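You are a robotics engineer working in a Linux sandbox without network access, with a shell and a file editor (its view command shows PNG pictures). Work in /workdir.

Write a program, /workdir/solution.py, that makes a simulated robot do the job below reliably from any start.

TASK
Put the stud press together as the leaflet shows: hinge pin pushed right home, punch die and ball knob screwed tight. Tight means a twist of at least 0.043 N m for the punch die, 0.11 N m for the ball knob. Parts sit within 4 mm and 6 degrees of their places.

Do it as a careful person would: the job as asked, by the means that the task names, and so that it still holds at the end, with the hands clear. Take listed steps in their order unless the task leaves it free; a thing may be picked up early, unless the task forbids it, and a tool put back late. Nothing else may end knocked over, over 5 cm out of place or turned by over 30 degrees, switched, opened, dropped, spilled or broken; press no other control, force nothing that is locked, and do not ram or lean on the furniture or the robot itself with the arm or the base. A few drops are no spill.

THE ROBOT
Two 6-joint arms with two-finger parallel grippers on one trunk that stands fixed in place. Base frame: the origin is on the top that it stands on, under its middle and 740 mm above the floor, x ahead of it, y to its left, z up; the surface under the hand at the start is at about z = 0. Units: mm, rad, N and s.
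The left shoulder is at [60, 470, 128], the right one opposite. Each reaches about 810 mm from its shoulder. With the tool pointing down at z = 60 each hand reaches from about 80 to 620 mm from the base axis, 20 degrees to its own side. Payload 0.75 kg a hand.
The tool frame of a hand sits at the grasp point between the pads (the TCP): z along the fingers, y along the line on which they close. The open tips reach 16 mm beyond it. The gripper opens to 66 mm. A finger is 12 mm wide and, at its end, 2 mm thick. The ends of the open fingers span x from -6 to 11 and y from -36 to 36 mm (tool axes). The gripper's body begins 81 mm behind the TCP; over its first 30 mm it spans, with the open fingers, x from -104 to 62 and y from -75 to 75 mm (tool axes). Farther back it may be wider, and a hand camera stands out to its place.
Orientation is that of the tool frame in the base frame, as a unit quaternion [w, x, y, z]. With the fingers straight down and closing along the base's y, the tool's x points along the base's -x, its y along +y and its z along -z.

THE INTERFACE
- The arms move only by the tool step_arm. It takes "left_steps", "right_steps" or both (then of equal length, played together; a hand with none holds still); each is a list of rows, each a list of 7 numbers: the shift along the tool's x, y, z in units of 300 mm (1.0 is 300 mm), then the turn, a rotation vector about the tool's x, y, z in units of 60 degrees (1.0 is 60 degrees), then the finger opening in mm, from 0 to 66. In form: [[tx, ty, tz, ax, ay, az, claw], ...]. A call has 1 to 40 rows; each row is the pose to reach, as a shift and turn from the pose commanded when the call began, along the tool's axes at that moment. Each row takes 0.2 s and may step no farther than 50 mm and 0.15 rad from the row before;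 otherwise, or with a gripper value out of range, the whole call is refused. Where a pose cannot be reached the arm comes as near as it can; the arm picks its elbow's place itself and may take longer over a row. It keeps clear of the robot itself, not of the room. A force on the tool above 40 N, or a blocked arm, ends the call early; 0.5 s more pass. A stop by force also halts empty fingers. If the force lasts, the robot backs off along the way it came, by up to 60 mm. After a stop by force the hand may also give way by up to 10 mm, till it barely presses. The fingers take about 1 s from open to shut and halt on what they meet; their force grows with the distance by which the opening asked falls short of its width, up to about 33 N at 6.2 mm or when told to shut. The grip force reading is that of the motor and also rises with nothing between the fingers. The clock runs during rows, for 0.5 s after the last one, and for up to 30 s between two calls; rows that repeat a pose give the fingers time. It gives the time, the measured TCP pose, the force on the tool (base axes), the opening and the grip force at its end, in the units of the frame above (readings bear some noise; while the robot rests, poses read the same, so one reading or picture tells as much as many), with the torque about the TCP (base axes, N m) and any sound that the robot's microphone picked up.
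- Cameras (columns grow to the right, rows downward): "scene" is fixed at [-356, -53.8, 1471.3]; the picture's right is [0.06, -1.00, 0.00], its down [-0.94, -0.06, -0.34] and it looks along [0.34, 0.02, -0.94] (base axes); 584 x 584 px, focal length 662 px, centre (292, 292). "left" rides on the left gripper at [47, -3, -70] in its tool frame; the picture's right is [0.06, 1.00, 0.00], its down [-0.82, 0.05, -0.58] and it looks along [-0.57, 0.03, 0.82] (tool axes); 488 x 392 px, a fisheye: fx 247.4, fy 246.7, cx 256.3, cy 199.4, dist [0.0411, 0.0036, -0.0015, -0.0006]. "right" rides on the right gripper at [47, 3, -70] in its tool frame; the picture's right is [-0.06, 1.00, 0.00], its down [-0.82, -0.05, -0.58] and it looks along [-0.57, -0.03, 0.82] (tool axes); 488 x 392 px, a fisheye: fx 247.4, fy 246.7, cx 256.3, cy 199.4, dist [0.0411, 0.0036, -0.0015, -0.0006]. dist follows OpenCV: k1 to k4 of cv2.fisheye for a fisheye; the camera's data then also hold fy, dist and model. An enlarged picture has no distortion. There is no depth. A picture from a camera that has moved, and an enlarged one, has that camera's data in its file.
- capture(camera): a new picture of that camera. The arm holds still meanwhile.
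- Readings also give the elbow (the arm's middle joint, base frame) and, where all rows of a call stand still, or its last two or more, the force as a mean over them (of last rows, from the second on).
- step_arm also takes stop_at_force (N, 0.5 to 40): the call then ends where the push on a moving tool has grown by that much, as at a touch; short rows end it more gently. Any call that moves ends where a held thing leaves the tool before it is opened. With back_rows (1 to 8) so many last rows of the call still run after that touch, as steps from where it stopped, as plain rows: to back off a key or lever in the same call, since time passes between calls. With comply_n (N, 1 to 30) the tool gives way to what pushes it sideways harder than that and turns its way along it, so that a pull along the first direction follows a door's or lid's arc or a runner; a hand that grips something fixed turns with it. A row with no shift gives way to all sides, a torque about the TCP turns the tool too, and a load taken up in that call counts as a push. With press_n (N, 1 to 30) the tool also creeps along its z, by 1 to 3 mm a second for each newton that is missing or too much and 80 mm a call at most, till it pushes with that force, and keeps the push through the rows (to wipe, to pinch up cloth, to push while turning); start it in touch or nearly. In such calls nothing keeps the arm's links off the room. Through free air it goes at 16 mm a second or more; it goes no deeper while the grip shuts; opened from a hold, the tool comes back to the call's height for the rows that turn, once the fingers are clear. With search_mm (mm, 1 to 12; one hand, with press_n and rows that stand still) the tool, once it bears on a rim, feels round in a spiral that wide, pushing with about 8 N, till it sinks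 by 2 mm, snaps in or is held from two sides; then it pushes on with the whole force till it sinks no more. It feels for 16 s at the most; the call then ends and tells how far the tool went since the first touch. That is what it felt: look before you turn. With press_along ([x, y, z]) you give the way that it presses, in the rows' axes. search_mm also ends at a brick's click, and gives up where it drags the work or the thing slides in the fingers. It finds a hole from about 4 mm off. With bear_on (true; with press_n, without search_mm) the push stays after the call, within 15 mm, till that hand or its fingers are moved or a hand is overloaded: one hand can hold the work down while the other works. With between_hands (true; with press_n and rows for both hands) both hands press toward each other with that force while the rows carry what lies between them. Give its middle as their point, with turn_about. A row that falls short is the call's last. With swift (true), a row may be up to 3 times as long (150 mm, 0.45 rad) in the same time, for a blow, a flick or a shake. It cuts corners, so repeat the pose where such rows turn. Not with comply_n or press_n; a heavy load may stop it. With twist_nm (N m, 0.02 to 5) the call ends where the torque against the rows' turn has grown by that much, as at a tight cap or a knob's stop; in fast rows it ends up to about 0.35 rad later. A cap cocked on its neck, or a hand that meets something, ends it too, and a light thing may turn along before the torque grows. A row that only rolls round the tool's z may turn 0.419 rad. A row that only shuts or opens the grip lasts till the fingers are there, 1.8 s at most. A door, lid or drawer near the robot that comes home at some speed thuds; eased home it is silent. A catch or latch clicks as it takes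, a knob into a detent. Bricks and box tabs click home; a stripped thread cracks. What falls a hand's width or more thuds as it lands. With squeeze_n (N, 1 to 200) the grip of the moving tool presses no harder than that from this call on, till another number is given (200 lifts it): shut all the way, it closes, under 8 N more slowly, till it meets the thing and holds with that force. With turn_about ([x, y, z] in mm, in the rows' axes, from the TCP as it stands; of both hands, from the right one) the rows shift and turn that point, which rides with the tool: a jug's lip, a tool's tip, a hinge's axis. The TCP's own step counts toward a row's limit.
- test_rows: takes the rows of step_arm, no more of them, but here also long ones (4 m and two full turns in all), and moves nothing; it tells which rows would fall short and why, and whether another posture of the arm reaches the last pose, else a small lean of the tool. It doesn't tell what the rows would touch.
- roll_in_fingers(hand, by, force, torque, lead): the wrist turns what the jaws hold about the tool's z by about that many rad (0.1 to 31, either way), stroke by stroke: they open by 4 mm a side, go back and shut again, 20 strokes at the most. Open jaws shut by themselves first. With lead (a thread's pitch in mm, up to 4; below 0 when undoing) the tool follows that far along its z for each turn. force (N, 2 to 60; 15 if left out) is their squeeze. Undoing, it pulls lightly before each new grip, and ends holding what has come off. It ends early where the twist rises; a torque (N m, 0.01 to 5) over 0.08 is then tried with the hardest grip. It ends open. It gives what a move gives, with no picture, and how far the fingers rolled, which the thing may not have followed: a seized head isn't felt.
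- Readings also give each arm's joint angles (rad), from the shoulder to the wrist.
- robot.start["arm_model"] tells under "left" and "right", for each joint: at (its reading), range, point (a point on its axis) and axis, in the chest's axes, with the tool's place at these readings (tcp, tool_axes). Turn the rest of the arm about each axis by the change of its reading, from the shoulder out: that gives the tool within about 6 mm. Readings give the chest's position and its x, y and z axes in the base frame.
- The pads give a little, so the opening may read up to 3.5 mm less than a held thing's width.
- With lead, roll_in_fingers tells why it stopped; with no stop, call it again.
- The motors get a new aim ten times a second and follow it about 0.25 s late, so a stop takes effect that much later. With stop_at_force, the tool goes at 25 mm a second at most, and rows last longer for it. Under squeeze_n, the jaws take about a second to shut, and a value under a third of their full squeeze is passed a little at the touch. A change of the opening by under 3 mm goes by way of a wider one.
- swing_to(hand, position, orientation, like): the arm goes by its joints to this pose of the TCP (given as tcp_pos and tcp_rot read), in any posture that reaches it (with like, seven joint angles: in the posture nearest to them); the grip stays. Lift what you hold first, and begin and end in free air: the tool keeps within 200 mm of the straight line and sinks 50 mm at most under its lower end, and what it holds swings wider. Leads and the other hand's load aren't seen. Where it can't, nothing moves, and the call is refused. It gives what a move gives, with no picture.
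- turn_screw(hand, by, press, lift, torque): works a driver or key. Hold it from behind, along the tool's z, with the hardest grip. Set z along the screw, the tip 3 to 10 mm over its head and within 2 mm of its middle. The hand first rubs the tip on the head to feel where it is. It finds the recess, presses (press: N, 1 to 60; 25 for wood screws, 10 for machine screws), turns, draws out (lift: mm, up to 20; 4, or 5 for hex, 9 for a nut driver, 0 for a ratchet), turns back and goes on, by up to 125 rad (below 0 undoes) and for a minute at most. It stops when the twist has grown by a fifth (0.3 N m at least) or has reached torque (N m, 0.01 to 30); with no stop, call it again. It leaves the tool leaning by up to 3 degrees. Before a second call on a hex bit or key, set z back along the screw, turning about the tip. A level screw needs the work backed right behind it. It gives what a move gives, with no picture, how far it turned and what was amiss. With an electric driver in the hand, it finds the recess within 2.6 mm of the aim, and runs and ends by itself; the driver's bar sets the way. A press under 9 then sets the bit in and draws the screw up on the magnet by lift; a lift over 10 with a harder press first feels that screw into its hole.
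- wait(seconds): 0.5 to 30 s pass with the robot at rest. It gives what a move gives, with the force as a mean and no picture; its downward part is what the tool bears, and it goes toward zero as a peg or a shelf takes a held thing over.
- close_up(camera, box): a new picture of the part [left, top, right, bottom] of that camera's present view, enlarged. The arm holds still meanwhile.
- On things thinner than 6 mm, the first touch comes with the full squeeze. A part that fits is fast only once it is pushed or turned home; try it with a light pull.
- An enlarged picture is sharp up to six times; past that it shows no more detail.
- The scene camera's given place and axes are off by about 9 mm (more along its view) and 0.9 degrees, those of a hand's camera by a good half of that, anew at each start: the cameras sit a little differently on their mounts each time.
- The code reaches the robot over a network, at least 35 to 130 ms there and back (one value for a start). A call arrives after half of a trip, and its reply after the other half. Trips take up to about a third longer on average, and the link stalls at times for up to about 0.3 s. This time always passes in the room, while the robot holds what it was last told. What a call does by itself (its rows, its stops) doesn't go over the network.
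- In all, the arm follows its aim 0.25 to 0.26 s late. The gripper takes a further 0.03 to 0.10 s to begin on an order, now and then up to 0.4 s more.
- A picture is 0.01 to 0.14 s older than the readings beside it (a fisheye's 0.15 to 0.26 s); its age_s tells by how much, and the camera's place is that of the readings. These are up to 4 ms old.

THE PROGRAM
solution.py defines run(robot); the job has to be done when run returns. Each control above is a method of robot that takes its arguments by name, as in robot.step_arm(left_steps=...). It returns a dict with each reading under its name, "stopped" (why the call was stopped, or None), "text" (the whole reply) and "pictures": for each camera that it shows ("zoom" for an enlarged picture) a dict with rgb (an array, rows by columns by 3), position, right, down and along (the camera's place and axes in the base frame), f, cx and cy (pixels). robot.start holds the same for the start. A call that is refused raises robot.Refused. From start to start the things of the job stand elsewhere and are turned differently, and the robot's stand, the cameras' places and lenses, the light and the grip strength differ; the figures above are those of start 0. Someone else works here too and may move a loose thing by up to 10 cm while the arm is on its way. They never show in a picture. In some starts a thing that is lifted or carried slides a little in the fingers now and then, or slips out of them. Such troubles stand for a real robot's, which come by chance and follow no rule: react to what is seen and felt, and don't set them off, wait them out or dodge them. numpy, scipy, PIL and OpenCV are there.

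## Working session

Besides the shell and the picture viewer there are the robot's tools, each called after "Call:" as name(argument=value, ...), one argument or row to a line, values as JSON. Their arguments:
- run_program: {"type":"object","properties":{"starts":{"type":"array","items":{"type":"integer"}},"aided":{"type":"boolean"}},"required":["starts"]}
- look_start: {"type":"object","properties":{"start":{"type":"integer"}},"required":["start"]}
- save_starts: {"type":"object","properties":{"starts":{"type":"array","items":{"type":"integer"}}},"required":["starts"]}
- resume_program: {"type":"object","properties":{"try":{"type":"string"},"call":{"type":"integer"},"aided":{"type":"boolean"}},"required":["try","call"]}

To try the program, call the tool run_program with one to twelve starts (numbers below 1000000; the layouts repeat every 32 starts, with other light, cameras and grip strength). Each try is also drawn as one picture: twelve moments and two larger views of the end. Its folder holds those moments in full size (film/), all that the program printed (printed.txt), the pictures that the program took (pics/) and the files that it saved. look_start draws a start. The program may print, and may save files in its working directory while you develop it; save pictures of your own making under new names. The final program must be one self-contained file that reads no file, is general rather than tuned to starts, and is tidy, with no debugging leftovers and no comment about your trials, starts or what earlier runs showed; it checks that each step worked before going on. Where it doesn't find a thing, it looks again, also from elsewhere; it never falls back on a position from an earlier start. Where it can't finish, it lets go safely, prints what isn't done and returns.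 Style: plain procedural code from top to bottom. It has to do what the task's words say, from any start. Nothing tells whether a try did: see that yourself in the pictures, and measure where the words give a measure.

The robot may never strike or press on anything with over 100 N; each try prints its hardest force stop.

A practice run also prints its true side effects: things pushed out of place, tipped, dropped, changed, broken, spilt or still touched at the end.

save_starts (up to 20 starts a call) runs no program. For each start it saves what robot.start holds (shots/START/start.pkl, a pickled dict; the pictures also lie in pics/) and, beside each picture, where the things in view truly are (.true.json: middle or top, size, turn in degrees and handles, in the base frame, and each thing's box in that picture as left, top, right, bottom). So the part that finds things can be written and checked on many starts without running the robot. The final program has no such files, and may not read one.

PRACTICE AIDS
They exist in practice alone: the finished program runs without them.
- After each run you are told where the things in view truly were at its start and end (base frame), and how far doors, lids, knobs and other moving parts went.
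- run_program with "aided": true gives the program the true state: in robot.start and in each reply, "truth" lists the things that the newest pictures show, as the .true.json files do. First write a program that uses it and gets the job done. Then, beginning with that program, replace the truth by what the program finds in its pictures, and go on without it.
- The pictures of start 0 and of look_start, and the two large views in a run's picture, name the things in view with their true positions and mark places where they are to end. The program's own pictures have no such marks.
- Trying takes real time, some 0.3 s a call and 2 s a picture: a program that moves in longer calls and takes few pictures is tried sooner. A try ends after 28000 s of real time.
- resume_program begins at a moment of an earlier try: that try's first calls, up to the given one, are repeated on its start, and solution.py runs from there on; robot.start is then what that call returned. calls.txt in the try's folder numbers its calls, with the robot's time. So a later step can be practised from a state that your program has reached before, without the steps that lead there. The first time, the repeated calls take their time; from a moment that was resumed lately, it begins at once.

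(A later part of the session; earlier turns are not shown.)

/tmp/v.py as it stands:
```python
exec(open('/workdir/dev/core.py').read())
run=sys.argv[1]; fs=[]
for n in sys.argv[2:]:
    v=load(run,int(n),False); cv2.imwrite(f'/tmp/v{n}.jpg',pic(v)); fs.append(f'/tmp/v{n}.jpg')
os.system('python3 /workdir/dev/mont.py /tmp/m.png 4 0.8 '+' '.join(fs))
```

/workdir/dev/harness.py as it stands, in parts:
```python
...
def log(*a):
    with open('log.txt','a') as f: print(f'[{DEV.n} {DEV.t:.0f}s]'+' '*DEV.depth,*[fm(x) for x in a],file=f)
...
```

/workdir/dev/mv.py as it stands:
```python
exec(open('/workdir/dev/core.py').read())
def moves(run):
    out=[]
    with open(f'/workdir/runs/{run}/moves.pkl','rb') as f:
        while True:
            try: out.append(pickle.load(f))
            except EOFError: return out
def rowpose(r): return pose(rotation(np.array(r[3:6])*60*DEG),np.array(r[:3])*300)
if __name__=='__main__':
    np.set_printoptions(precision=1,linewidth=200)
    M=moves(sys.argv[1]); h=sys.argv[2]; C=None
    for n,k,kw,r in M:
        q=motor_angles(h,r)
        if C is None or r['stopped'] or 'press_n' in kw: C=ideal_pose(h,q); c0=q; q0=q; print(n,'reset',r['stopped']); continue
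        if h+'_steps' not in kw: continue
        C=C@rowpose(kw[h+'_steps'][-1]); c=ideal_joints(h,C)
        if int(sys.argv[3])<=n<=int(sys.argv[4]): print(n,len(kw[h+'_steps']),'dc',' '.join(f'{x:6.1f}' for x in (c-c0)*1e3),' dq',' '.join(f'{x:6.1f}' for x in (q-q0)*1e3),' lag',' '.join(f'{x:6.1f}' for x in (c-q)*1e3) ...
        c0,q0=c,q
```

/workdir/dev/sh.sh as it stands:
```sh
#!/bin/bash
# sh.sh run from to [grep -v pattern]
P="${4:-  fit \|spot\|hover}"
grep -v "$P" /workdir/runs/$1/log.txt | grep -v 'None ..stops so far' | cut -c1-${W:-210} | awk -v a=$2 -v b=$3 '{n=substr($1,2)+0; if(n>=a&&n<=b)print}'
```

```bash
cd /workdir && cat > dev/ends.sh <<'EOF'
#!/bin/bash
# ends.sh batch : true end places in frame coords
for d in /workdir/runs/$1_start*; do echo -n "$(basename $d): "; tail -8 $d/log.txt | grep -o '\(cup\|spring\|ram\|punch\|lever\|pin\|knob\) TRUE.*' | sed 's/TRUE.*in frame//; s/yaw.*//' | tr -d '\n' | sed 's/  */ /g; s/, /,/g'; echo; done
EOF
chmod +x dev/ends.sh; dev/ends.sh 051; W=190 dev/sh.sh 051_start75 340 1200 "  fit \|hover\|roll\|anchors_for" | head -150
```

```text
051_start64: cup [-0.2,0.1,35.0] spring [0.6,-0.5,165.0] ram [-0.2,0.1,140.0] punch [-0.8,-0.7,85.0] lever [41.7,1.0,229.0] pin [-52.6,5.3,199.0] knob [149.0,1.6,265.0] 
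051_start65: cup [-0.2,-1.1,35.0] spring [-0.3,0.3,165.0] ram [0.5,-0.4,140.0] punch [0.5,-0.4,85.0] lever [42.2,0.4,229.0] pin [-52.3,4.5,199.0] knob [149.2,1.5,265.0] 
051_start66: cup [-224.2,408.6,11.0] spring [-199.3,67.2,61.0] ram [-217.6,-81.8,48.0] punch [-128.1,-75.0,15.0] lever [105.7,-172.5,23.0] pin [-81.8,163.2,7.0] knob [-22.7,-301.7,16.0] 
051_start67: cup [0.5,0.9,35.0] spring [1.2,0.3,165.0] ram [0.5,0.9,140.0] punch [-0.2,0.1,85.0] lever [41.5,2.4,229.0] pin [-52.6,5.3,199.0] knob [149.3,5.2,265.0] 
051_start68: cup [0.5,-0.4,35.0] spring [0.5,-0.4,165.0] ram [0.5,-0.4,140.0] punch [-0.3,0.3,85.0] lever [42.2,0.4,229.0] pin [-53.1,5.1,199.0] knob [148.5,0.8,265.0] 
051_start70: cup [-0.3,-0.3,35.0] spring [1.2,-1.6,165.0] ram [-0.3,-0.3,140.0] punch [-0.3,-0.3,85.0] lever [42.2,-0.9,229.0] pin [-53.0,5.4,199.0] knob [148.4,-1.0,265.0] 
051_start71: cup [0.5,0.3,35.0] spring [-0.2,-0.5,165.0] ram [-0.9,0.1,140.0] punch [-0.9,0.1,85.0] lever [41.6,1.0,229.0] pin [-53.2,4.8,199.0] knob [147.8,3.2,265.0] 
051_start72: cup [-0.2,-0.5,35.0] spring [0.6,-1.1,165.0] ram [0.5,0.3,140.0] punch [-0.2,-0.5,85.0] lever [41.6,1.0,229.0] pin [-53.2,4.8,199.0] knob [148.6,2.6,266.0] 
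051_start73: cup [0.6,-0.5,35.0] spring [0.5,0.9,165.0] ram [0.6,-0.5,140.0] punch [-0.2,0.1,85.0] lever [42.5,0.3,229.0] pin [-52.6,5.3,199.0] knob [149.1,0.2,265.0] 
051_start74: cup [-0.3,0.5,35.0] spring [0.4,-0.2,165.0] ram [-0.3,-0.9,140.0] punch [-1.0,-0.2,85.0] lever [41.4,-0.2,229.0] pin [-53.6,5.0,199.0] knob [148.3,-1.4,265.0] 
051_start75: cup [-0.2,-0.5,35.0] spring [0.6,-1.1,165.0] ram [0.6,-1.1,140.0] punch [0.6,-1.1,85.0] lever [410.5,-102.3,5.0] pin [-198.5,416.5,7.0] knob [-70.9,-214.0,16.0] 
051_start77: cup [-0.2,0.1,35.0] spring [0.5,0.9,165.0] ram [-0.2,0.1,140.0] punch [38.2,-27.1,23.0] lever [122.6,-147.0,23.0] pin [-119.0,142.6,14.0] knob [-34.9,-271.6,16.0] 
[340 782s]      > step_arm {'twist_nm': 0.12} stopped in row 23 (right hand): the torque grew by the amount asked; the commanded pose is now the measured one []
[359 838s]  >> let_go left
[365 851s]  search_frame [True, 0.9, [167.1, 16.1], -49.95]
[365 851s]  >> locate punch
[369 858s]   inspect ['punch', True, [[197.1, -21.2, 85.4], 'z', [0.01, 0.02, -1.0], 'aside 1.2 gap -0.2 tilt 1.1', 'TRUE [196.0, -24.0, 85.0] in frame [0.6, -1.1, 85.0] yaw -22.0 tilt 0']]
[369 858s] CHECKPOINT punch call 369 real 1353 cpu 88
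[369 858s] >> locate lever
[374 869s]  look_closely ['lever', False, [[195.0, -156.6, 24.1], 'z', [0.0, 0.0, 1.0], '', 'TRUE [206.0, -183.0, 23.0] in frame [128.8, -95.7, 23.0] yaw -65.0 tilt 90']]
[378 876s]  look_closely ['lever', False, [[195.0, -156.6, 24.1], 'z', [0.0, 0.0, 1.0], '', 'TRUE [206.0, -183.0, 23.0] in frame [128.8, -95.7, 23.0] yaw -65.0 tilt 90']]
[378 876s]  >> seek right ['lever'] [284.9, -117.0, 0.0]
[384 887s]   still_there ['die tray', True]
[384 887s]   still_there ['lever tray', False]
[384 887s]   still_there ['pin', True]
[384 887s]   still_there ['knob', True]
[384 887s]   spot ('lever tray', [(0.52, 0.73, [201.0, -187.0, 8.0])])
[384 887s]   spot ('lever', [(0.35, 0.86, [210.0, -178.0, 23.0]), (0.23, 0.44, [179.0, -155.0, 20.0])])
[388 913s]   look_closely ['lever', True, [[208.8, -177.9, 23.2], 'z', [0.0, 0.0, 1.0], '', 'TRUE [206.0, -183.0, 23.0] in frame [128.8, -95.7, 23.0] yaw -65.0 tilt 90']]
[389 917s] >> fit_lever
[389 917s]  >> locate pin
[393 923s]   look_closely ['pin', True, [[254.8, 242.8, 12.9], 'z', [-0.92, -0.39, 0.02], '', 'TRUE [255.0, 238.0, 14.0] in frame [-162.2, 212.5, 14.0] yaw -68.0 tilt 90']]
[393 923s]  choose_grasp ['pin', inf, '']
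[393 923s]  >> restage pin
[393 923s]   >> take left pin
[402 942s]   take [6.7, 32.9]
[403 944s]   >> put_down left
[406 950s]    >> let_go left
[409 954s]   >> locate pin
[413 961s]    look_closely ['pin', True, [[386.0, 402.0, 7.3], 'z', [-0.75, -0.64, 0.14], '', 'TRUE [388.0, 397.0, 7.0] in frame [-198.5, 416.5, 7.0] yaw -34.0 tilt 84']]
[413 961s]  choose_grasp ['pin', 21.09, [0.0, 28.7, 'tool z', [-0.4, -0.3, -0.9]]]
[413 961s]  choose_grasp ['lever', 1.47, [0.0, 36, 'tool z', [-0.0, -0.0, -1.0]]]
[414 964s]  >> take right lever
[426 978s]  take [18.5, 33.0]
[427 980s]  >> slot_lever right
[427 980s]   >> bring right 50
[428 984s]       > step_arm {} stopped in row 16 (right hand): the held thing left the tool; the commanded pose is now the measured one ['heard: thud']
[428 984s]    !!! SETBACK the lever slipped out of the right hand whole>fit_lever>slot_lever>bring>go_to_best>drive>send>_sb
[428 984s] >> clear_hands
[433 993s] search_frame [True, 0.75, [167.4, 16.3], -50.3]
[433 993s] >> locate lever
[433 993s]  >> seek right ['lever'] [309.7, -68.6, 0.0]
[440 1008s]   still_there ['die tray', True]
[440 1008s]   still_there ['lever tray', True]
[440 1008s]   still_there ['pin', True]
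[440 1008s]   still_there ['knob', True]
[440 1008s]   spot ('lever', [(0.41, 0.84, [289.0, -158.0, 23.0]), (0.3, 0.42, [350.0, -39.0, 21.0])])
[444 1025s]   look_closely ['lever', True, [[288.6, -158.1, 22.8], 'z', [-0.14, -0.01, -0.99], '', 'TRUE [284.0, -161.0, 22.0] in frame [162.1, -21.8, 22.0] yaw 6.0 tilt 83']]
[445 1033s] >> fit_lever
[445 1033s]  >> locate pin
[449 1040s]   look_closely ['pin', True, [[386.5, 402.9, 6.9], 'z', [-0.73, -0.67, 0.11], '', 'TRUE [388.0, 397.0, 7.0] in frame [-198.5, 416.5, 7.0] yaw -34.0 tilt 84']]
[449 1040s]  choose_grasp ['pin', 28.63, [10.0, 28.7, 'tool z', [-0.3, -0.3, -0.9]]]
[449 1040s]  choose_grasp ['lever', inf, '']
[449 1040s]  >> restage lever
[450 1044s]   >> take right lever
[457 1052s]   take [18.5, 32.9]
[458 1054s]   >> put_down right
[463 1064s]    >> let_go right
[466 1069s]   >> locate lever
[466 1069s]    >> seek right ['lever'] [479.7, -356.9, 0.0]
[472 1078s]     still_there ['die tray', True]
[472 1078s]     still_there ['lever tray', True]
[472 1078s]     still_there ['pin', True]
[472 1078s]     still_there ['knob', True]
[472 1078s]     spot ('lever', [(0.28, 0.88, [398.0, -401.0, 5.0]), (0.22, 0.53, [435.0, -377.0, 8.0])])
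[476 1095s]     look_closely ['lever', True, [[397.5, -401.4, 4.3], 'z', [-0.0, -0.0, -1.0], '', 'TRUE [392.0, -404.0, 5.0] in frame [417.7, -95.3, 5.0] yaw -92.0 tilt 90']]
[477 1100s]  choose_grasp ['lever', inf, '']
[477 1100s]  >> restage lever
[477 1100s]   >> take right lever
[488 1113s]   take [18.5, 33.1]
[489 1115s]   >> put_down right
[495 1122s]    >> let_go right
[498 1126s]   >> locate lever
[502 1132s]    look_closely ['lever', True, [[389.7, -401.6, 4.1], 'z', [-0.01, -0.0, -1.0], '', 'TRUE [384.0, -404.0, 5.0] in frame [412.5, -101.4, 5.0] yaw -91.0 tilt 90']]
[502 1132s]  choose_grasp ['lever', inf, '']
[502 1132s]  >> restage lever
[502 1132s]   >> take right lever
[510 1143s]   take [18.5, 32.9]
[511 1145s]   >> put_down right
[514 1149s]    >> let_go right
[517 1154s]   >> locate lever
[521 1160s]    look_closely ['lever', True, [[390.1, -399.5, 3.9], 'z', [-0.0, -0.0, -1.0], '', 'TRUE [384.0, -401.0, 5.0] in frame [410.2, -99.5, 5.0] yaw -91.0 tilt 90']]
[521 1160s]  choose_grasp ['lever', inf, '']
[521 1160s]  >> restage lever
[521 1160s]   >> take right lever
[531 1174s]   take [18.5, 32.7]
[532 1176s]   >> put_down right
[538 1183s]    >> let_go right
[541 1187s]   >> locate lever
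[545 1195s]    look_closely ['lever', True, [[393.3, -399.1, 5.0], 'z', [-0.0, -0.01, -1.0], '', 'TRUE [388.0, -402.0, 5.0] in frame [413.6, -97.0, 5.0] yaw -92.0 tilt 90']]
[545 1195s]  !!! SETBACK the lever could not be laid ready whole>fit_lever>fetch>stage>_sb
[545 1195s] >> clear_hands
[550 1206s] search_frame [True, 0.79, [167.7, 16.2], -50.26]
[550 1206s] >> locate lever
[555 1216s]  look_closely ['lever', True, [[393.7, -400.1, 4.0], 'z', [-0.01, -0.0, -1.0], '', 'TRUE [388.0, -402.0, 5.0] in frame [413.6, -97.0, 5.0] yaw -92.0 tilt 90']]
[555 1216s] >> fit_lever
[555 1216s]  >> locate pin
[560 1229s]   look_closely ['pin', True, [[386.7, 402.7, 7.3], 'z', [-0.74, -0.67, 0.11], '', 'TRUE [388.0, 397.0, 7.0] in frame [-198.5, 416.5, 7.0] yaw -34.0 tilt 84']]
[560 1229s]  choose_grasp ['pin', 27.01, [10.0, 28.7, 'tool z', [-0.3, -0.3, -0.9]]]
[560 1229s]  choose_grasp ['lever', inf, '']
[560 1229s]  >> restage lever
[561 1233s]   >> take right lever
[570 1244s]   take [18.5, 33.4]
[571 1246s]   >> put_down right
[575 1251s]    >> let_go right
[578 1255s]   >> locate lever
[582 1262s]    look_closely ['lever', True, [[390.5, -401.3, 3.6], 'z', [-0.0, 0.0, -1.0], '', 'TRUE [385.0, -403.0, 5.0] in frame [412.4, -100.0, 5.0] yaw -92.0 tilt 90']]
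[582 1262s]  choose_grasp ['lever', inf, '']
[582 1262s]  >> restage lever
[582 1262s]   >> take right lever
[590 1276s]   take [18.5, 33.0]
[591 1278s]   >> put_down right
[594 1282s]    >> let_go right
[597 1287s]   >> locate lever
[601 1294s]    look_closely ['lever', True, [[387.6, -399.4, 4.6], 'z', [-0.0, -0.01, -1.0], '', 'TRUE [382.0, -402.0, 5.0] in frame [409.7, -101.6, 5.0] yaw -93.0 tilt 90']]
[601 1294s]  choose_grasp ['lever', inf, '']
[601 1294s]  >> restage lever
[601 1294s]   >> take right lever
[608 1306s]   take [18.5, 32.5]
[609 1308s]   >> put_down right
[614 1314s]    >> let_go right
[617 1319s]   >> locate lever
[621 1326s]    look_closely ['lever', True, [[388.6, -400.0, 3.9], 'z', [-0.01, 0.01, -1.0], '', 'TRUE [382.0, -402.0, 5.0] in frame [409.7, -101.6, 5.0] yaw -93.0 tilt 90']]
[621 1326s]  choose_grasp ['lever', inf, '']
[621 1326s]  >> restage lever
[621 1326s]   >> take right lever
[629 1340s]   take [18.5, 33.0]
[630 1342s]   >> put_down right
[634 1347s]    >> let_go right
[637 1352s]   >> locate lever
[641 1360s]    look_closely ['lever', True, [[392.0, -401.5, 6.1], 'z', [0.0, 0.0, -1.0], '', 'TRUE [386.0, -402.0, 5.0] in frame [412.3, -98.6, 5.0] yaw -92.0 tilt 90']]
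[641 1360s]  !!! SETBACK the lever could not be laid ready whole>fit_lever>fetch>stage>_sb
[641 1360s] >> clear_hands
[646 1372s] search_frame [True, 0.82, [167.9, 16.4], -50.2]
[646 1372s] >> locate lever
[651 1382s]  look_closely ['lever', True, [[392.2, -400.4, 4.2], 'z', [-0.01, 0.01, -1.0], '', 'TRUE [386.0, -402.0, 5.0] in frame [412.3, -98.6, 5.0] yaw -92.0 tilt 90']]
[651 1382s] >> fit_lever
[651 1382s]  >> locate pin
[656 1391s]   look_closely ['pin', True, [[386.0, 402.3, 6.6], 'z', [-0.74, -0.66, 0.14], '', 'TRUE [388.0, 397.0, 7.0] in frame [-198.5, 416.5, 7.0] yaw -34.0 tilt 84']]
[656 1391s]  choose_grasp ['pin', 27.04, [10.0, 28.7, 'tool z', [0.1, -0.1, -1.0]]]
[656 1391s]  choose_grasp ['lever', inf, '']
[656 1391s]  >> restage lever
[657 1395s]   >> take right lever
[667 1407s]   take [18.5, 33.3]
[668 1409s]   >> put_down right
[673 1415s]    >> let_go right
[676 1419s]   >> locate lever
[680 1426s]    look_closely ['lever', True, [[389.9, -396.5, 4.1], 'z', [-0.01, -0.0, -1.0], '', 'TRUE [385.0, -400.0, 5.0] in frame [410.1, -98.1, 5.0] yaw -93.0 tilt 90']]
[680 1426s]  choose_grasp ['lever', inf, '']
[680 1426s]  >> restage lever
[680 1426s]   >> take right lever
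[688 1438s]   take [18.5, 32.9]
```

```bash
cd /workdir && cat /tmp/mv.py; for s in 77; do W=200 dev/sh.sh 051_start$s 0 2000 "zzz" | grep -n -A22 "restage punch" | head -40; done; for d in runs/05[01]_start*; do echo -n "$(basename $d) "; grep -A16 "restage punch" $d/log.txt | grep "look_closely \['punch" | tail -1 | cut -c1-170; echo; done | grep -v '^$'
```

```text
exec(open('/workdir/dev/core.py').read())
run,a,b,h=sys.argv[1],int(sys.argv[2]),int(sys.argv[3]),sys.argv[4]
d=setcp(run,sys.argv[5] if len(sys.argv)>5 else 'ram'); F=world['frame']
f=open(f'runs/{run}/moves.pkl','rb')
while True:
    try: n,k,kw,r=pickle.load(f)
    except EOFError: break
    if a<=n<=b and h+'_steps' in kw:
        q=motor_angles(h,r); T=inv(F)@tool_pose(h,q)
        print(n,len(kw[h+'_steps']),'open',kw[h+'_steps'][-1][6],'tcp',T[:3,3].round(1),'z',T[:3,2].round(2),'y',T[:3,1].round(2),'gap',r[h+'_finger_gap'],'F',(np.array(r[h+'_contact_force'])@F[:3,:3]).round(1),r.get('stopped'))
207:[258 538s]  >> restage punch
208-[258 538s]   >> take left punch
209-[260 543s]         fit punch [260] 0.87 moved [0.3, 0.2, 0.3, 0.1, -0.0, -0.1]
210-[265 549s]   take [13.9, 17.1]
211-[266 551s]   >> put_down left
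212-[269 560s]         fit frame [269] 0.81 moved [-0.5, -0.7, 1.8, 0.1, -0.1, 0.2]
213-[269 560s]    anchors_for ['punch', [0.15], '']
214-[269 560s]         fit punch [269] 0.75 moved [0.6, 0.3, -1.9, -0.0, -0.0, 0.0]
215-[269 560s]    gauge punch aside 1.4 gap -124.3 tilt 0.2 lag [-0.8 -0.4 -0. ] fingers 13.6
216-[273 565s]    >> let_go left
217-[275 567s]        > step_arm {} None ['heard: thud']
218-[276 569s]   >> locate punch
219-[280 574s]         fit punch [278, 280] 0.07 moved [-4.3, 2.8, 1.0, 0.0, 0.0, 0.2]
220-[280 574s]    look_closely ['punch', False, [[219.0, -31.7, 208.9], 'z', [0.0, -0.02, -1.0], 'aside 2.6 gap -123.8 tilt 1.0', 'TRUE [221.0, -77.0, 23.0] in frame [38.2, -27.1, 23.0] yaw 83.0 tilt 90']
221-[284 582s]         fit punch [282, 284] 0.16 moved [-6.2, 3.0, -2.8, -0.2, -0.0, 1.1]
222-[284 582s]    look_closely ['punch', False, [[219.0, -31.7, 208.9], 'z', [0.0, -0.02, -1.0], 'aside 2.6 gap -123.8 tilt 1.0', 'TRUE [221.0, -77.0, 23.0] in frame [38.2, -27.1, 23.0] yaw 83.0 tilt 90']
223-[284 582s]    >> seek right ['punch'] [218.9, -31.4, 0.0]
224-[291 601s]     still_there ['die tray', True]
225-[291 601s]     still_there ['lever tray', True]
226-[291 601s]          fit lever [287] 0.76 moved [0.5, -1.1, 0.1, -0.0, -0.0, 0.0]
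227-[291 601s]     still_there ['lever', True]
228-[291 601s]          fit pin [289] 0.72 moved [0.3, -1.1, -1.0, 2.6, -0.9, -1.7]
229-[291 601s]     still_there ['pin', True]
--
239:[298 632s]  >> restage punch
240-[298 632s]  >> make_room punch
241-[298 632s]   !!! SETBACK there is no way to take the punch whole>fit_punch>fetch>stage>make_room>_sb
242-[298 632s] >> clear_hands
243-[302 639s] search_frame [True, 0.75, [188.9, 7.1], -50.87]
244-[302 639s] >> locate punch
245-[307 657s]       fit punch [304, 307] 0.63 moved [-0.9, -0.4, 0.1, -4.4, 1.5, -0.4]
246-[307 657s]  look_closely ['punch', True, [[223.1, -77.0, 21.0], 'z', [-0.99, 0.12, 0.02], '', 'TRUE [221.0, -77.0, 23.0] in frame [38.2, -27.1, 23.0] yaw 83.0 tilt 90']]
247-[307 657s] >> fit_punch
248-[307 657s]  choose_grasp ['punch', inf, '']
249:[307 657s]  >> restage punch
250-[307 657s]  >> make_room punch
251-[307 657s]   !!! SETBACK there is no way to take the punch whole>fit_punch>fetch>stage>make_room>_sb
252-[307 657s] >> clear_hands
253-[312 670s] search_frame [False, '', '', '']
254-[314 673s] search_frame [True, 0.71, [189.5, 7.3], -51.04]
050_start0 [253 582s]    look_closely ['punch', True, [[215.6, -4.3, 202.2], 'z', [-0.0, 0.0, -1.0], 'aside 3.8 gap -117.0 tilt 0.1', 'TRUE [222.0, -4.0, 203.0] in frame [3.4, -0.2,
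050_start11 
050_start14 [264 526s]    look_closely ['punch', True, [[208.8, -19.5, 202.1], 'z', [-0.0, 0.0, -1.0], 'aside 3.2 gap -117.0 tilt 0.3', 'TRUE [210.0, -19.0, 203.0] in frame [2.0, -1.
050_start3 [313 640s]    look_closely ['punch', True, [[230.6, -12.6, 203.2], 'z', [-0.0, -0.0, -1.0], 'aside 2.9 gap -118.0 tilt 0.1', 'TRUE [230.0, -11.0, 203.0] in frame [2.5, 1.
050_start33 [290 627s]    look_closely ['punch', True, [[219.6, -28.8, 202.4], 'z', [0.0, -0.0, -1.0], 'aside 1.8 gap -117.2 tilt 0.2', 'TRUE [222.0, -23.0, 203.0] in frame [1.1, 0.4
050_start34 [285 660s]    look_closely ['punch', True, [[229.8, -13.4, 202.2], 'z', [-0.0, -0.0, -1.0], 'aside 2.5 gap -117.1 tilt 0.0', 'TRUE [221.0, -10.0, 203.0] in frame [1.4, 0.
050_start36 [218 462s]    look_closely ['punch', True, [[191.2, -42.7, 202.6], 'z', [-0.0, -0.0, -1.0], 'aside 0.9 gap -117.4 tilt 0.1', 'TRUE [185.0, -44.0, 203.0] in frame [-1.7, -
050_start38 [422 764s]    look_closely ['punch', True, [[218.5, -33.9, 202.4], 'z', [-0.0, -0.0, -1.0], 'aside 1.6 gap -117.2 tilt 0.1', 'TRUE [221.0, -33.0, 203.0] in frame [-1.8, 1
050_start42 [211 478s]    look_closely ['punch', True, [[217.2, -26.0, 202.5], 'z', [-0.0, -0.0, -1.0], 'aside 1.1 gap -117.4 tilt 0.2', 'TRUE [215.0, -29.0, 203.0] in frame [0.4, 0.
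050_start44 [257 562s]    look_closely ['punch', True, [[206.1, -8.9, 201.7], 'z', [0.0, -0.0, -1.0], 'aside 2.4 gap -116.6 tilt 0.1', 'TRUE [208.0, -8.0, 203.0] in frame [3.2, 1.9, 
050_start47 [217 496s]    look_closely ['punch', True, [[212.1, -26.1, 202.1], 'z', [-0.0, -0.0, -1.0], 'aside 2.5 gap -116.9 tilt 0.1', 'TRUE [217.0, -26.0, 203.0] in frame [0.2, -2
050_start5 [315 678s]    look_closely ['punch', True, [[214.9, 0.7, 202.8], 'z', [-0.0, -0.0, -1.0], 'aside 2.3 gap -117.7 tilt 0.1', 'TRUE [212.0, -1.0, 203.0] in frame [1.9, 1.0, 
051_start64 [364 970s]    look_closely ['punch', True, [[213.1, -4.7, 202.5], 'z', [-0.0, 0.0, -1.0], 'aside 2.1 gap -117.3 tilt 0.1', 'TRUE [219.0, -4.0, 203.0] in frame [1.4, -1.2,
051_start65 [296 603s]    look_closely ['punch', True, [[228.9, -34.7, 201.8], 'z', [-0.0, -0.0, -1.0], 'aside 1.5 gap -116.6 tilt 0.1', 'TRUE [231.0, -29.0, 203.0] in frame [-0.3, 0
051_start66 
051_start67 [291 660s]    look_closely ['punch', True, [[200.4, -20.7, 203.5], 'z', [-0.0, -0.0, -1.0], 'aside 0.9 gap -118.3 tilt 0.1', 'TRUE [199.0, -20.0, 203.0] in frame [1.2, 0.
051_start68 [209 472s]    look_closely ['punch', True, [[194.1, -49.5, 201.8], 'z', [-0.0, 0.0, -1.0], 'aside 1.3 gap -116.7 tilt 0.1', 'TRUE [188.0, -50.0, 203.0] in frame [-0.3, 0.
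051_start70 [228 522s]    look_closely ['punch', True, [[222.9, -38.7, 202.4], 'z', [-0.0, -0.0, -1.0], 'aside 4.1 gap -117.2 tilt 0.1', 'TRUE [225.0, -38.0, 203.0] in frame [3.3, -0
051_start71 [265 544s]    look_closely ['punch', True, [[212.2, -23.5, 202.2], 'z', [-0.0, -0.0, -1.0], 'aside 0.7 gap -117.1 tilt 0.0', 'TRUE [207.0, -20.0, 203.0] in frame [-0.9, 0
051_start72 [281 607s]    look_closely ['punch', True, [[198.7, -25.0, 203.9], 'z', [-0.0, 0.0, -1.0], 'aside 0.2 gap -118.7 tilt 0.3', 'TRUE [198.0, -25.0, 203.0] in frame [0.5, 0.3
051_start73 [269 560s]    look_closely ['punch', True, [[197.8, -22.9, 202.2], 'z', [-0.0, -0.0, -1.0], 'aside 2.3 gap -117.1 tilt 0.0', 'TRUE [199.0, -23.0, 203.0] in frame [-1.3, -
051_start74 [235 501s]    look_closely ['punch', True, [[228.2, -31.3, 202.5], 'z', [-0.0, -0.0, -1.0], 'aside 0.9 gap -117.3 tilt 0.1', 'TRUE [226.0, -34.0, 203.0] in frame [0.4, 0.
051_start75 
051_start77 [348 765s]  look_closely ['punch', True, [[222.9, -77.6, 20.9], 'z', [-0.99, 0.12, 0.01], '', 'TRUE [221.0, -77.0, 23.0] in frame [38.2, -27.1, 23.0] yaw 83.0 tilt 90']]
```

```bash
cd /workdir && python3 /tmp/mv.py 051_start77 266 276 left; echo; python3 /tmp/mv.py 051_start70 214 225 left; echo; python3 /tmp/mv.py 051_start73 255 266 left; echo; python3 /tmp/mv.py 050_start0 240 250 left; sed -n 60,246p src/g_sight.py | head -5; python3 /tmp/v.py 051_start77 260 269 278
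```

```text
266 7 open 0.0 tcp [-300.7   63.6   61. ] z [-0.5   0.02 -0.87] y [0.03 1.   0.  ] gap 13.9 F [-1.2  1.  -4.7] None
267 35 open 0.0 tcp [ -5.5  -1.4 237. ] z [ 0.49  0.08 -0.87] y [ 0.18 -0.98  0.01] gap 13.6 F [-3.3  3.2 -0.3] None
268 3 open 0.0 tcp [ -3.3  -0.4 219.1] z [ 0.49  0.09 -0.87] y [ 0.18 -0.98 -0.  ] gap 13.6 F [ 0.9 -1.5  3.1] None
270 2 open 0.0 tcp [ -4.5  -0.2 216.4] z [ 0.48  0.09 -0.87] y [ 0.18 -0.98 -0.  ] gap 13.6 F [-1.9  0.8 -0.3] None
271 2 open 0.0 tcp [ -4.   -0.2 215.4] z [ 0.48  0.1  -0.87] y [ 0.18 -0.98 -0.01] gap 13.6 F [-2.4  1.3 -0.2] None
272 2 open 0.0 tcp [ -4.1  -2.5 215.8] z [ 0.48  0.09 -0.87] y [ 0.17 -0.98 -0.01] gap 13.6 F [ 6.3 -2.9 -2.2] None
273 3 open 0.0 tcp [ -3.7  -2.9 216.1] z [ 0.5   0.08 -0.86] y [ 0.17 -0.99  0.  ] gap 13.6 F [ 8.3 -4.7  2.3] None
274 1 open 0.0 tcp [ -3.2  -3.7 218.6] z [ 0.5   0.08 -0.86] y [ 0.17 -0.99  0.01] gap 13.6 F [ 0.4  0.7 -4.6] None
275 3 open 24.0 tcp [ -2.8  -4.7 221.4] z [ 0.51  0.07 -0.86] y [ 0.17 -0.99  0.02] gap 23.6 F [ 2.6 -1.1 -2.3] None
276 5 open 24.0 tcp [-23.9  -7.4 254.5] z [ 0.51  0.07 -0.86] y [ 0.17 -0.99  0.01] gap 23.6 F [ 0.1  0.1 -4.5] None

214 19 open 0.0 tcp [ -8.8  -0.6 235.4] z [ 0.48  0.08 -0.87] y [ 0.17 -0.98  0.  ] gap 13.6 F [10.  -6.6  2.4] None
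215 4 open 0.0 tcp [ -5.3  -1.9 219.3] z [ 0.48  0.08 -0.87] y [ 0.17 -0.98  0.01] gap 13.6 F [ 0.3 -0.5  3.5] None
216 2 open 0.0 tcp [ -5.4  -1.  214.6] z [ 0.47  0.09 -0.88] y [ 0.18 -0.98 -0.  ] gap 13.6 F [-3.2  2.1  0.7] None
217 2 open 0.0 tcp [ -7.   -1.1 216. ] z [ 0.47  0.08 -0.88] y [ 0.18 -0.98  0.  ] gap 13.6 F [ 5.1 -2.7 -0.9] None
218 2 open 0.0 tcp [ -5.9  -0.1 217.4] z [ 0.48  0.09 -0.87] y [ 0.18 -0.98  0.  ] gap 13.6 F [ 3.3 -2.4 -1.2] None
220 2 open 0.0 tcp [ -4.2  -1.  215.1] z [ 0.48  0.09 -0.87] y [ 0.18 -0.98 -0.  ] gap 13.6 F [-4.4  1.5  0.8] None
221 4 open 0.0 tcp [ -2.7  -1.  209.4] z [ 0.48  0.08 -0.87] y [ 0.18 -0.98  0.  ] gap 13.6 F [ 2.7 -0.8  2.6] None
222 1 open 0.0 tcp [ -1.4  -1.2 210. ] z [ 0.49  0.08 -0.87] y [ 0.17 -0.99  0.  ] gap 13.6 F [-8.1  4.6 -3.3] None
223 3 open 29.0 tcp [ -0.9  -1.  211.1] z [ 0.49  0.08 -0.87] y [ 0.17 -0.99  0.  ] gap 28.6 F [-7.8  4.2 -3.6] None
224 5 open 29.0 tcp [-22.   -5.7 244.4] z [ 0.49  0.08 -0.87] y [ 0.16 -0.99  0.01] gap 28.6 F [ 0.5  0.7 -3.7] None
225 8 open 66.0 tcp [-59.   25.9 296.9] z [ 0.71 -0.15 -0.69] y [ 0.22 -0.88  0.42] gap 65.6 F [ 6.7 -4.8  3.6] None

255 2 open 0.0 tcp [ -1.3   3.  217.7] z [ 0.17 -0.2  -0.97] y [-0.76 -0.65  0.  ] gap 13.6 F [ 6.2 -2.7  0.7] None
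256 2 open 0.0 tcp [ -0.7   0.3 220.5] z [ 0.17 -0.21 -0.96] y [-0.76 -0.64  0.01] gap 13.6 F [-2.8  0.7 -3.6] None
257 2 open 0.0 tcp [ -1.    2.4 221.1] z [ 0.17 -0.2  -0.96] y [-0.77 -0.64  0.  ] gap 13.6 F [ 2.8 -1.4 -1.6] None
259 2 open 0.0 tcp [ -2.4   2.  214. ] z [ 0.15 -0.2  -0.97] y [-0.77 -0.64  0.01] gap 13.6 F [ 0.8 -0.8  3.7] None
260 2 open 0.0 tcp [ -0.7   2.  215.4] z [ 0.16 -0.2  -0.97] y [-0.77 -0.64  0.  ] gap 13.6 F [ 2.   0.2 -3.1] None
261 2 open 0.0 tcp [ -3.4   0.1 216.9] z [ 0.16 -0.21 -0.97] y [-0.77 -0.64  0.02] gap 13.6 F [ 7.3 -2.4  1.3] None
262 4 open 0.0 tcp [ -2.6  -0.2 210. ] z [ 0.17 -0.21 -0.96] y [-0.77 -0.64 -0.  ] gap 13.6 F [11.3 -4.3  4. ] None
263 1 open 0.0 tcp [ -2.7  -0.3 210. ] z [ 0.17 -0.21 -0.96] y [-0.77 -0.64 -0.  ] gap 13.6 F [ 9.8 -2.6  2.4] None
264 3 open 29.0 tcp [ -2.9  -1.  210.1] z [ 0.17 -0.21 -0.96] y [-0.77 -0.64  0.  ] gap 28.6 F [ 8.9 -2.9  2.6] None
265 5 open 29.0 tcp [-10.1   6.8 247.4] z [ 0.17 -0.21 -0.96] y [-0.77 -0.64  0.  ] gap 28.6 F [ 0.3  0.3 -4.2] None
266 5 open 66.0 tcp [-23.   13.4 297.1] z [ 0.34 -0.28 -0.9 ] y [-0.77 -0.63 -0.1 ] gap 65.8 F [ 9.2 -4.4  5.1] None

240 2 open 0.0 tcp [-344.3   49.1   24.1] z [-0.29  0.65 -0.7 ] y [ 0.91  0.41 -0.01] gap 13.4 F [ 0.7 -1.8 -0.1] None
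241 7 open 0.0 tcp [-344.5   49.9   56. ] z [-0.3   0.65 -0.7 ] y [ 0.91  0.41 -0.01] gap 13.4 F [-0.9  1.3 -4.5] None
242 32 open 0.0 tcp [ -0.5   7.3 236.3] z [ 0.01 -0.71 -0.71] y [-1.   -0.   -0.01] gap 13.4 F [-10.5   1.8  -4.1] None
243 4 open 0.0 tcp [  0.5   7.1 217.7] z [ 0.   -0.71 -0.71] y [-1.   -0.   -0.01] gap 13.4 F [1.3 0.3 3.9] None
245 2 open 0.0 tcp [  2.2   5.9 211.5] z [ 0.   -0.71 -0.71] y [-1.   -0.   -0.01] gap 13.4 F [1.7 1.2 2.9] None
246 4 open 0.0 tcp [  2.7   4.5 205.4] z [ 0.01 -0.71 -0.7 ] y [-1.   -0.   -0.01] gap 13.4 F [3.6 0.7 5.5] None
247 1 open 0.0 tcp [  3.5   4.  205.3] z [ 0.01 -0.71 -0.7 ] y [-1.   -0.   -0.01] gap 13.4 F [-10.6   1.7  -0.8] None
248 3 open 29.0 tcp [  3.7   3.6 204.5] z [ 0.01 -0.71 -0.7 ] y [-1.   -0.   -0.01] gap 29.4 F [-4.9  1.1 -0.6] None
249 6 open 29.0 tcp [  2.8  33.1 230.5] z [ 0.   -0.71 -0.71] y [-1.  0. -0.] gap 29.4 F [ 0.4 -0.8 -4.9] None
250 8 open 66.0 tcp [-28.3  34.4 300.5] z [ 0.25 -0.5  -0.83] y [-0.94  0.07 -0.33] gap 65.9 F [ 9.2 -1.3  4.8] None
    rates[[0, 1, 5], 2 * len(ARM_DOUBT) + 3 * index + np.arange(3)] = 1
    return rates


def new_stand(T, mm, rad):
```

View /tmp/m.png

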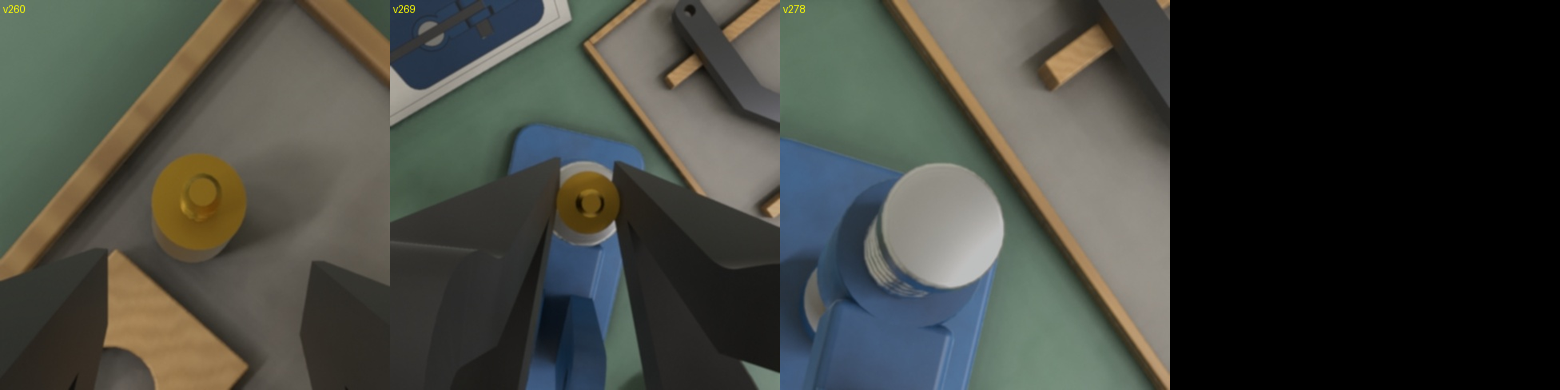

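```bash
cd /workdir && for s in 70 71; do grep -n "thread_in left 38.6" runs/051_start$s/log.txt; awk '/thread_in left 38.6/{f=1} f{print} /work_pin_in/{if(f)exit}' runs/051_start$s/log.txt | grep "fit \|gauge\|anchors\|thread_in" | cut -c1-130 | sed 's/  */ /g' | awk '{printf "%s%s", $0, (/gauge/||/thread_in/?"\n":" | ")}' | sed 's/\[[0-9]* [0-9]*s\] //g; s/anchors_for //; s/fingers.*//' | cut -c1-260; done
```

```text
255:[400 890s]  >> thread_in left 38.6 [9] [[206.5, 23.3, 198.3], 48]
>> thread_in left 38.6 [9] [[206.5, 23.3, 198.3], 48]
fit frame [401] 0.58 moved [-1.2, -0.9, 2.1, 0.0, -0.0, -0.0] | ['pin', [0.15], ''] | fit pin [401] 0.59 moved [-0.6, 1.5, -0.4, -1.0, 1.1, -0.8] | fit pin [401] 0.58 moved [-0.3, -1.9, -6.3, 9.9, -11.3, 8.8] | gauge pin aside 1.4 gap 55.1 tilt 1.9 lag [-0.6 0
fit frame [409] 0.73 moved [0.9, 1.6, 1.3, 0.0, 0.2, 0.0] | ['pin', [0.15], ''] | fit pin [409] 0.79 moved [-3.0, -0.0, 1.5, -1.1, 1.3, -1.0] | gauge pin aside 0.9 gap 40.7 tilt 0.5 lag [ 1.2 0.1 -0.5] 
fit frame [417] 0.82 moved [-0.3, -0.3, -2.3, 0.0, 0.0, 0.0] | ['pin', [0.15], ''] | fit pin [417] 0.59 moved [-1.0, -1.0, 0.1, 0.6, -0.7, 0.4] | fit pin [417] 0.68 moved [15.9, 0.7, -11.2, 7.1, -8.3, 7.0] | gauge pin aside 7.7 gap 43.8 tilt 3.8 lag [-0.1 0.7 
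fit frame [420] 0.98 moved [0.6, 0.6, 0.7, -0.1, 0.1, 0.0] | ['pin', [0.15], ''] | fit pin [420] 0.69 moved [-2.0, 0.8, 2.4, -0.9, 1.1, -0.9] | fit pin [420] 0.63 moved [-2.2, 5.0, 5.3, -1.7, 2.0, -1.4] | gauge pin aside 3.0 gap 43.5 tilt 2.8 lag [ 0.2 -0.6 0.
fit frame [426] 0.85 moved [0.6, 0.2, 0.5, 0.0, 0.0, 0.0] | ['pin', [0.15], ''] | fit pin [426] 0.75 moved [-2.3, 1.3, 2.5, -1.4, 1.6, -1.2] | fit pin [426] 0.78 moved [-2.6, 14.5, 14.9, -4.7, 5.5, -3.4] | gauge pin aside 1.4 gap 42.4 tilt 1.1 lag [-0.7 0.4 1.
fit frame [437] 0.85 moved [1.0, 1.4, 1.2, 0.1, -0.0, -0.1] | ['pin', [0.15], ''] | fit pin [437] 0.39 moved [2.3, 4.1, 3.9, -3.5, 4.0, -3.0] | fit pin [437] 0.9 moved [9.0, 6.3, -3.0, -1.2, 1.4, -1.0] | gauge pin aside 9.9 gap 56.6 tilt 1.6 lag [ 1.3 -1. 0.4]
fit frame [443] 0.77 moved [0.9, 0.8, 0.6, -0.1, 0.0, 0.1] | ['pin', [0.15], ''] | fit pin [443] 0.85 moved [0.5, -1.6, -4.0, 3.4, -3.9, 3.0] | gauge pin aside 0.8 gap 30.5 tilt 8.0 lag [ 0. 0.5 -1.5] 
fit frame [449] 0.84 moved [0.7, 0.2, 0.4, -0.1, 0.1, 0.0] | ['pin', [0.15], ''] | fit pin [449] 0.65 moved [-0.5, -1.4, -3.5, 3.1, -3.5, 2.9] | fit pin [449] 0.75 moved [-0.6, -1.7, -2.8, 2.4, -2.6, 2.7] | gauge pin aside 1.2 gap 43.0 tilt 0.6 lag [-0.9 -0.1 
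fit frame [461] 0.9 moved [1.0, 0.9, 0.4, -0.1, 0.2, 0.0] | ['pin', [0.15], ''] | fit pin [461] 0.75 moved [-0.6, -3.3, -4.5, 3.6, -4.1, 3.1] | fit pin [461] 0.7 moved [-0.3, 3.0, 1.8, 1.5, -1.4, 2.3] | gauge pin aside 5.8 gap 42.8 tilt 2.0 lag [-0.3 -0.7 0.9]
fit frame [466] 0.84 moved [0.4, 0.4, 0.4, -0.2, 0.1, 0.0] | ['pin', [0.15], ''] | fit pin [466] 0.76 moved [-0.1, -2.4, -3.9, 3.2, -3.7, 2.8] | gauge pin aside 0.9 gap 44.2 tilt 0.5 lag [-0.3 -0.4 -0.5] 
fit frame [476] 0.91 moved [0.7, 0.5, -0.1, -0.2, 0.1, 0.1] | ['pin', [0.15], ''] | fit pin [476] 0.74 moved [-0.7, -1.1, -1.6, 2.3, -2.7, 1.9] | fit pin [476] 0.7 moved [-0.2, -11.6, -13.9, 6.7, -7.8, 5.4] | gauge pin aside 2.0 gap 44.1 tilt 1.3 lag [ 0.9 -0.
fit frame [486] 0.9 moved [1.1, 0.6, -0.0, -0.0, 0.1, 0.0] | ['pin', [0.15], ''] | fit pin [486] 0.69 moved [-1.0, -0.9, -1.6, 2.0, -2.3, 1.8] | fit pin [486] 0.74 moved [-0.7, -1.3, -0.7, 1.5, -1.4, 2.5] | gauge pin aside 2.6 gap 45.0 tilt 1.0 lag [ 1.5 -1.6 
fit frame [488] 0.95 moved [-0.6, 0.4, 0.4, -0.2, 0.2, 0.1] | ['pin', [0.15], ''] | fit pin [488] 0.85 moved [-0.0, -1.0, -2.0, 2.1, -2.4, 1.7] | gauge pin aside 1.2 gap 43.1 tilt 0.2 lag [0.1 0.2 0.3] 
fit frame [495] 0.8 moved [0.0, -0.1, -0.3, -0.1, 0.1, -0.0] | ['pin', [0.15], ''] | fit pin [495] 0.64 moved [-0.2, -0.2, -1.1, 1.9, -2.1, 1.6] | fit pin [495] 0.67 moved [1.7, -10.5, -14.6, 7.2, -8.3, 6.1] | gauge pin aside 8.3 gap 44.6 tilt 1.0 lag [-0.9 -0
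fit frame [499] 0.97 moved [1.2, 0.7, 0.1, -0.1, 0.1, 0.1] | ['pin', [0.15], ''] | fit pin [499] 0.82 moved [-0.7, -1.4, -2.2, 2.6, -3.0, 2.1] | gauge pin aside 1.1 gap 41.4 tilt 1.1 lag [-0.2 0.2 -0.2] 
thread_in pin aside 1.7 gap 31.2 tilt 0.5 lag [-0.6 -1.6 1.1] 
260:[418 870s]  >> thread_in left 38.6 [9] [[199.6, 35.8, 198.3], 48]
>> thread_in left 38.6 [9] [[199.6, 35.8, 198.3], 48]
fit frame [419] 0.73 moved [-2.5, -2.3, -0.5, 0.0, 0.1, -0.0] | ['pin', [0.15], ''] | fit pin [419] 0.79 moved [2.8, 2.7, -0.5, 0.1, -0.2, 0.2] | gauge pin aside 2.2 gap 56.8 tilt 0.4 lag [-1.9 2.1 -1.6] 
fit frame [427] 0.69 moved [1.5, 0.2, 0.9, 0.0, -0.0, -0.0] | ['pin', [0.15], ''] | fit pin [427] 0.86 moved [-1.1, 2.0, 2.6, -2.9, 3.4, -1.3] | gauge pin aside 3.3 gap 40.6 tilt 4.6 lag [ 2.7 -0.5 1.4] 
fit frame [430] 0.62 moved [-0.2, -1.5, 0.1, 0.1, 0.0, 0.0] | ['pin', [0.15], ''] | fit pin [430] 0.86 moved [0.2, 3.6, 3.5, -2.9, 3.4, -1.4] | gauge pin aside 0.7 gap 44.8 tilt 0.3 lag [-0.1 -0.1 0.1] 
fit frame [438] 0.78 moved [0.8, 0.2, 0.6, 0.0, 0.1, -0.2] | ['pin', [0.15], ''] | fit pin [438] 0.85 moved [-1.5, 1.9, 3.1, -2.8, 3.3, -1.4] | gauge pin aside 5.8 gap 42.5 tilt 0.8 lag [-2.1 -1.3 -0.5] 
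fit frame [444] 0.67 moved [-0.9, 0.4, -0.8, 0.1, 0.2, -0.0] | ['pin', [0.15], ''] | fit pin [444] 0.68 moved [0.7, 1.1, 2.5, -1.5, 1.8, -0.5] | fit pin [444] 0.69 moved [-0.4, 2.5, 2.3, -1.8, 2.1, -1.7] | gauge pin aside 3.0 gap 44.1 tilt 2.7 lag [ 2. -0.7 2.
fit frame [449] 0.72 moved [-0.9, -1.6, 0.1, 0.1, 0.1, 0.1] | ['pin', [0.15], ''] | fit pin [449] 0.87 moved [0.7, 3.9, 3.7, -3.0, 3.5, -1.3] | gauge pin aside 2.8 gap 44.9 tilt 2.2 lag [-0.2 -0.4 0. ] 
fit frame [460] 0.69 moved [0.5, 0.2, 0.5, 0.1, 0.1, -0.0] | ['pin', [0.15], ''] | fit pin [460] 0.9 moved [-0.8, 2.0, 3.2, -3.0, 3.4, -1.2] | gauge pin aside 7.6 gap 42.1 tilt 1.3 lag [ 0.4 -0.5 1.9] 
fit frame [466] 0.74 moved [-0.9, -1.2, -0.4, 0.2, 0.2, 0.0] | ['pin', [0.15], ''] | fit pin [466] 0.84 moved [0.5, 3.5, 3.9, -3.0, 3.4, -1.1] | gauge pin aside 0.2 gap 44.7 tilt 0.3 lag [0.1 0. 0.5] 
fit frame [479] 0.7 moved [0.5, -0.2, 1.0, 0.0, 0.0, -0.1] | ['pin', [0.15], ''] | fit pin [479] 0.87 moved [-0.6, 2.1, 2.8, -3.0, 3.4, -1.2] | gauge pin aside 1.5 gap 42.2 tilt 1.2 lag [ 0.6 -0.3 -1.5] 
fit frame [492] 0.71 moved [-0.5, -1.3, -0.5, 0.0, 0.1, 0.0] | ['pin', [0.15], ''] | fit pin [492] 0.75 moved [0.2, 2.9, 4.2, -3.0, 3.4, -1.1] | fit pin [492] 0.81 moved [-0.0, 8.8, 9.9, -3.1, 3.4, -2.0] | gauge pin aside 1.2 gap 45.8 tilt 1.1 lag [ 0.7 -1. -0
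fit frame [498] 0.76 moved [0.1, -0.2, 0.3, 0.1, 0.1, -0.0] | ['pin', [0.15], ''] | fit pin [498] 0.83 moved [-0.2, 2.2, 3.4, -3.0, 3.4, -1.0] | gauge pin aside 3.1 gap 42.7 tilt 0.9 lag [1.7 0.1 1. ] 
fit frame [500] 0.75 moved [0.5, 0.3, 1.0, 0.0, 0.0, -0.0] | ['pin', [0.15], ''] | fit pin [500] 0.8 moved [-0.5, 1.6, 2.8, -2.9, 3.4, -1.0] | gauge pin aside 0.9 gap 41.8 tilt 0.4 lag [-0.6 0.3 -0.5] 
fit frame [509] 0.73 moved [-0.2, -0.3, 0.4, 0.1, 0.1, -0.1] | ['pin', [0.15], ''] | fit pin [509] 0.85 moved [-0.5, 5.1, 4.8, -2.3, 2.6, -1.4] | gauge pin aside 2.1 gap 46.5 tilt 1.5 lag [-0.5 -0.6 -0.7] 
fit frame [522] 0.71 moved [0.8, 0.2, 1.2, -0.0, 0.0, -0.1] | ['pin', [0.15], ''] | fit pin [522] 0.83 moved [-0.7, 1.4, 2.6, -3.0, 3.3, -0.9] | gauge pin aside 5.6 gap 40.9 tilt 1.7 lag [ 0.3 -0. -1.7] 
fit frame [528] 0.72 moved [-0.1, -0.4, 0.6, 0.1, 0.1, -0.1] | ['pin', [0.15], ''] | fit pin [528] 0.87 moved [0.0, 2.2, 3.1, -2.9, 3.4, -0.9] | gauge pin aside 0.6 gap 43.0 tilt 0.3 lag [0.1 0.1 0.6] 
fit frame [538] 0.7 moved [-0.7, -0.9, 0.1, 0.1, 0.2, -0.0] | ['pin', [0.15], ''] | fit pin [538] 0.79 moved [0.1, 2.6, 3.6, -3.1, 3.5, -1.0] | gauge pin aside 2.6 gap 45.6 tilt 1.1 lag [ 0.6 -1.7 0. ] 
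fit frame [544] 0.76 moved [0.4, 0.0, 0.7, 0.0, 0.0, -0.0] | ['pin', [0.15], ''] | fit pin [544] 0.77 moved [-0.2, 1.8, 3.2, -2.9, 3.4, -1.1] | gauge pin aside 1.5 gap 41.4 tilt 0.1 lag [-0.6 0.4 0.6] 
fit frame [557] 0.71 moved [-0.1, -0.1, 0.3, 0.1, 0.1, -0.0] | ['pin', [0.15], ''] | fit pin [557] 0.89 moved [-0.5, 2.4, 4.1, -3.5, 4.0, -1.4] | gauge pin aside 1.0 gap 44.6 tilt 0.1 lag [ 0.6 -0.7 0.7] 
fit frame [570] 0.67 moved [-1.1, -1.3, -0.4, 0.1, 0.2, -0.0] | ['pin', [0.15], ''] | fit pin [570] 0.79 moved [0.4, 3.3, 4.5, -3.3, 3.7, -1.3] | gauge pin aside 2.6 gap 45.2 tilt 1.4 lag [ 1.5 -0.4 0.2] 
fit frame [573] 0.76 moved [-0.1, -0.3, 0.5, 0.1, 0.0, -0.0] | ['pin', [0.15], ''] | fit pin [573] 0.79 moved [0.3, 1.8, 2.2, -2.2, 2.6, -0.8] | gauge pin aside 2.5 gap 40.9 tilt 1.5 lag [0.2 0.3 0.3] 
thread_in pin aside 1.5 gap 32.1 tilt 0.1 lag [-1. -2.5 -0.3] 
```

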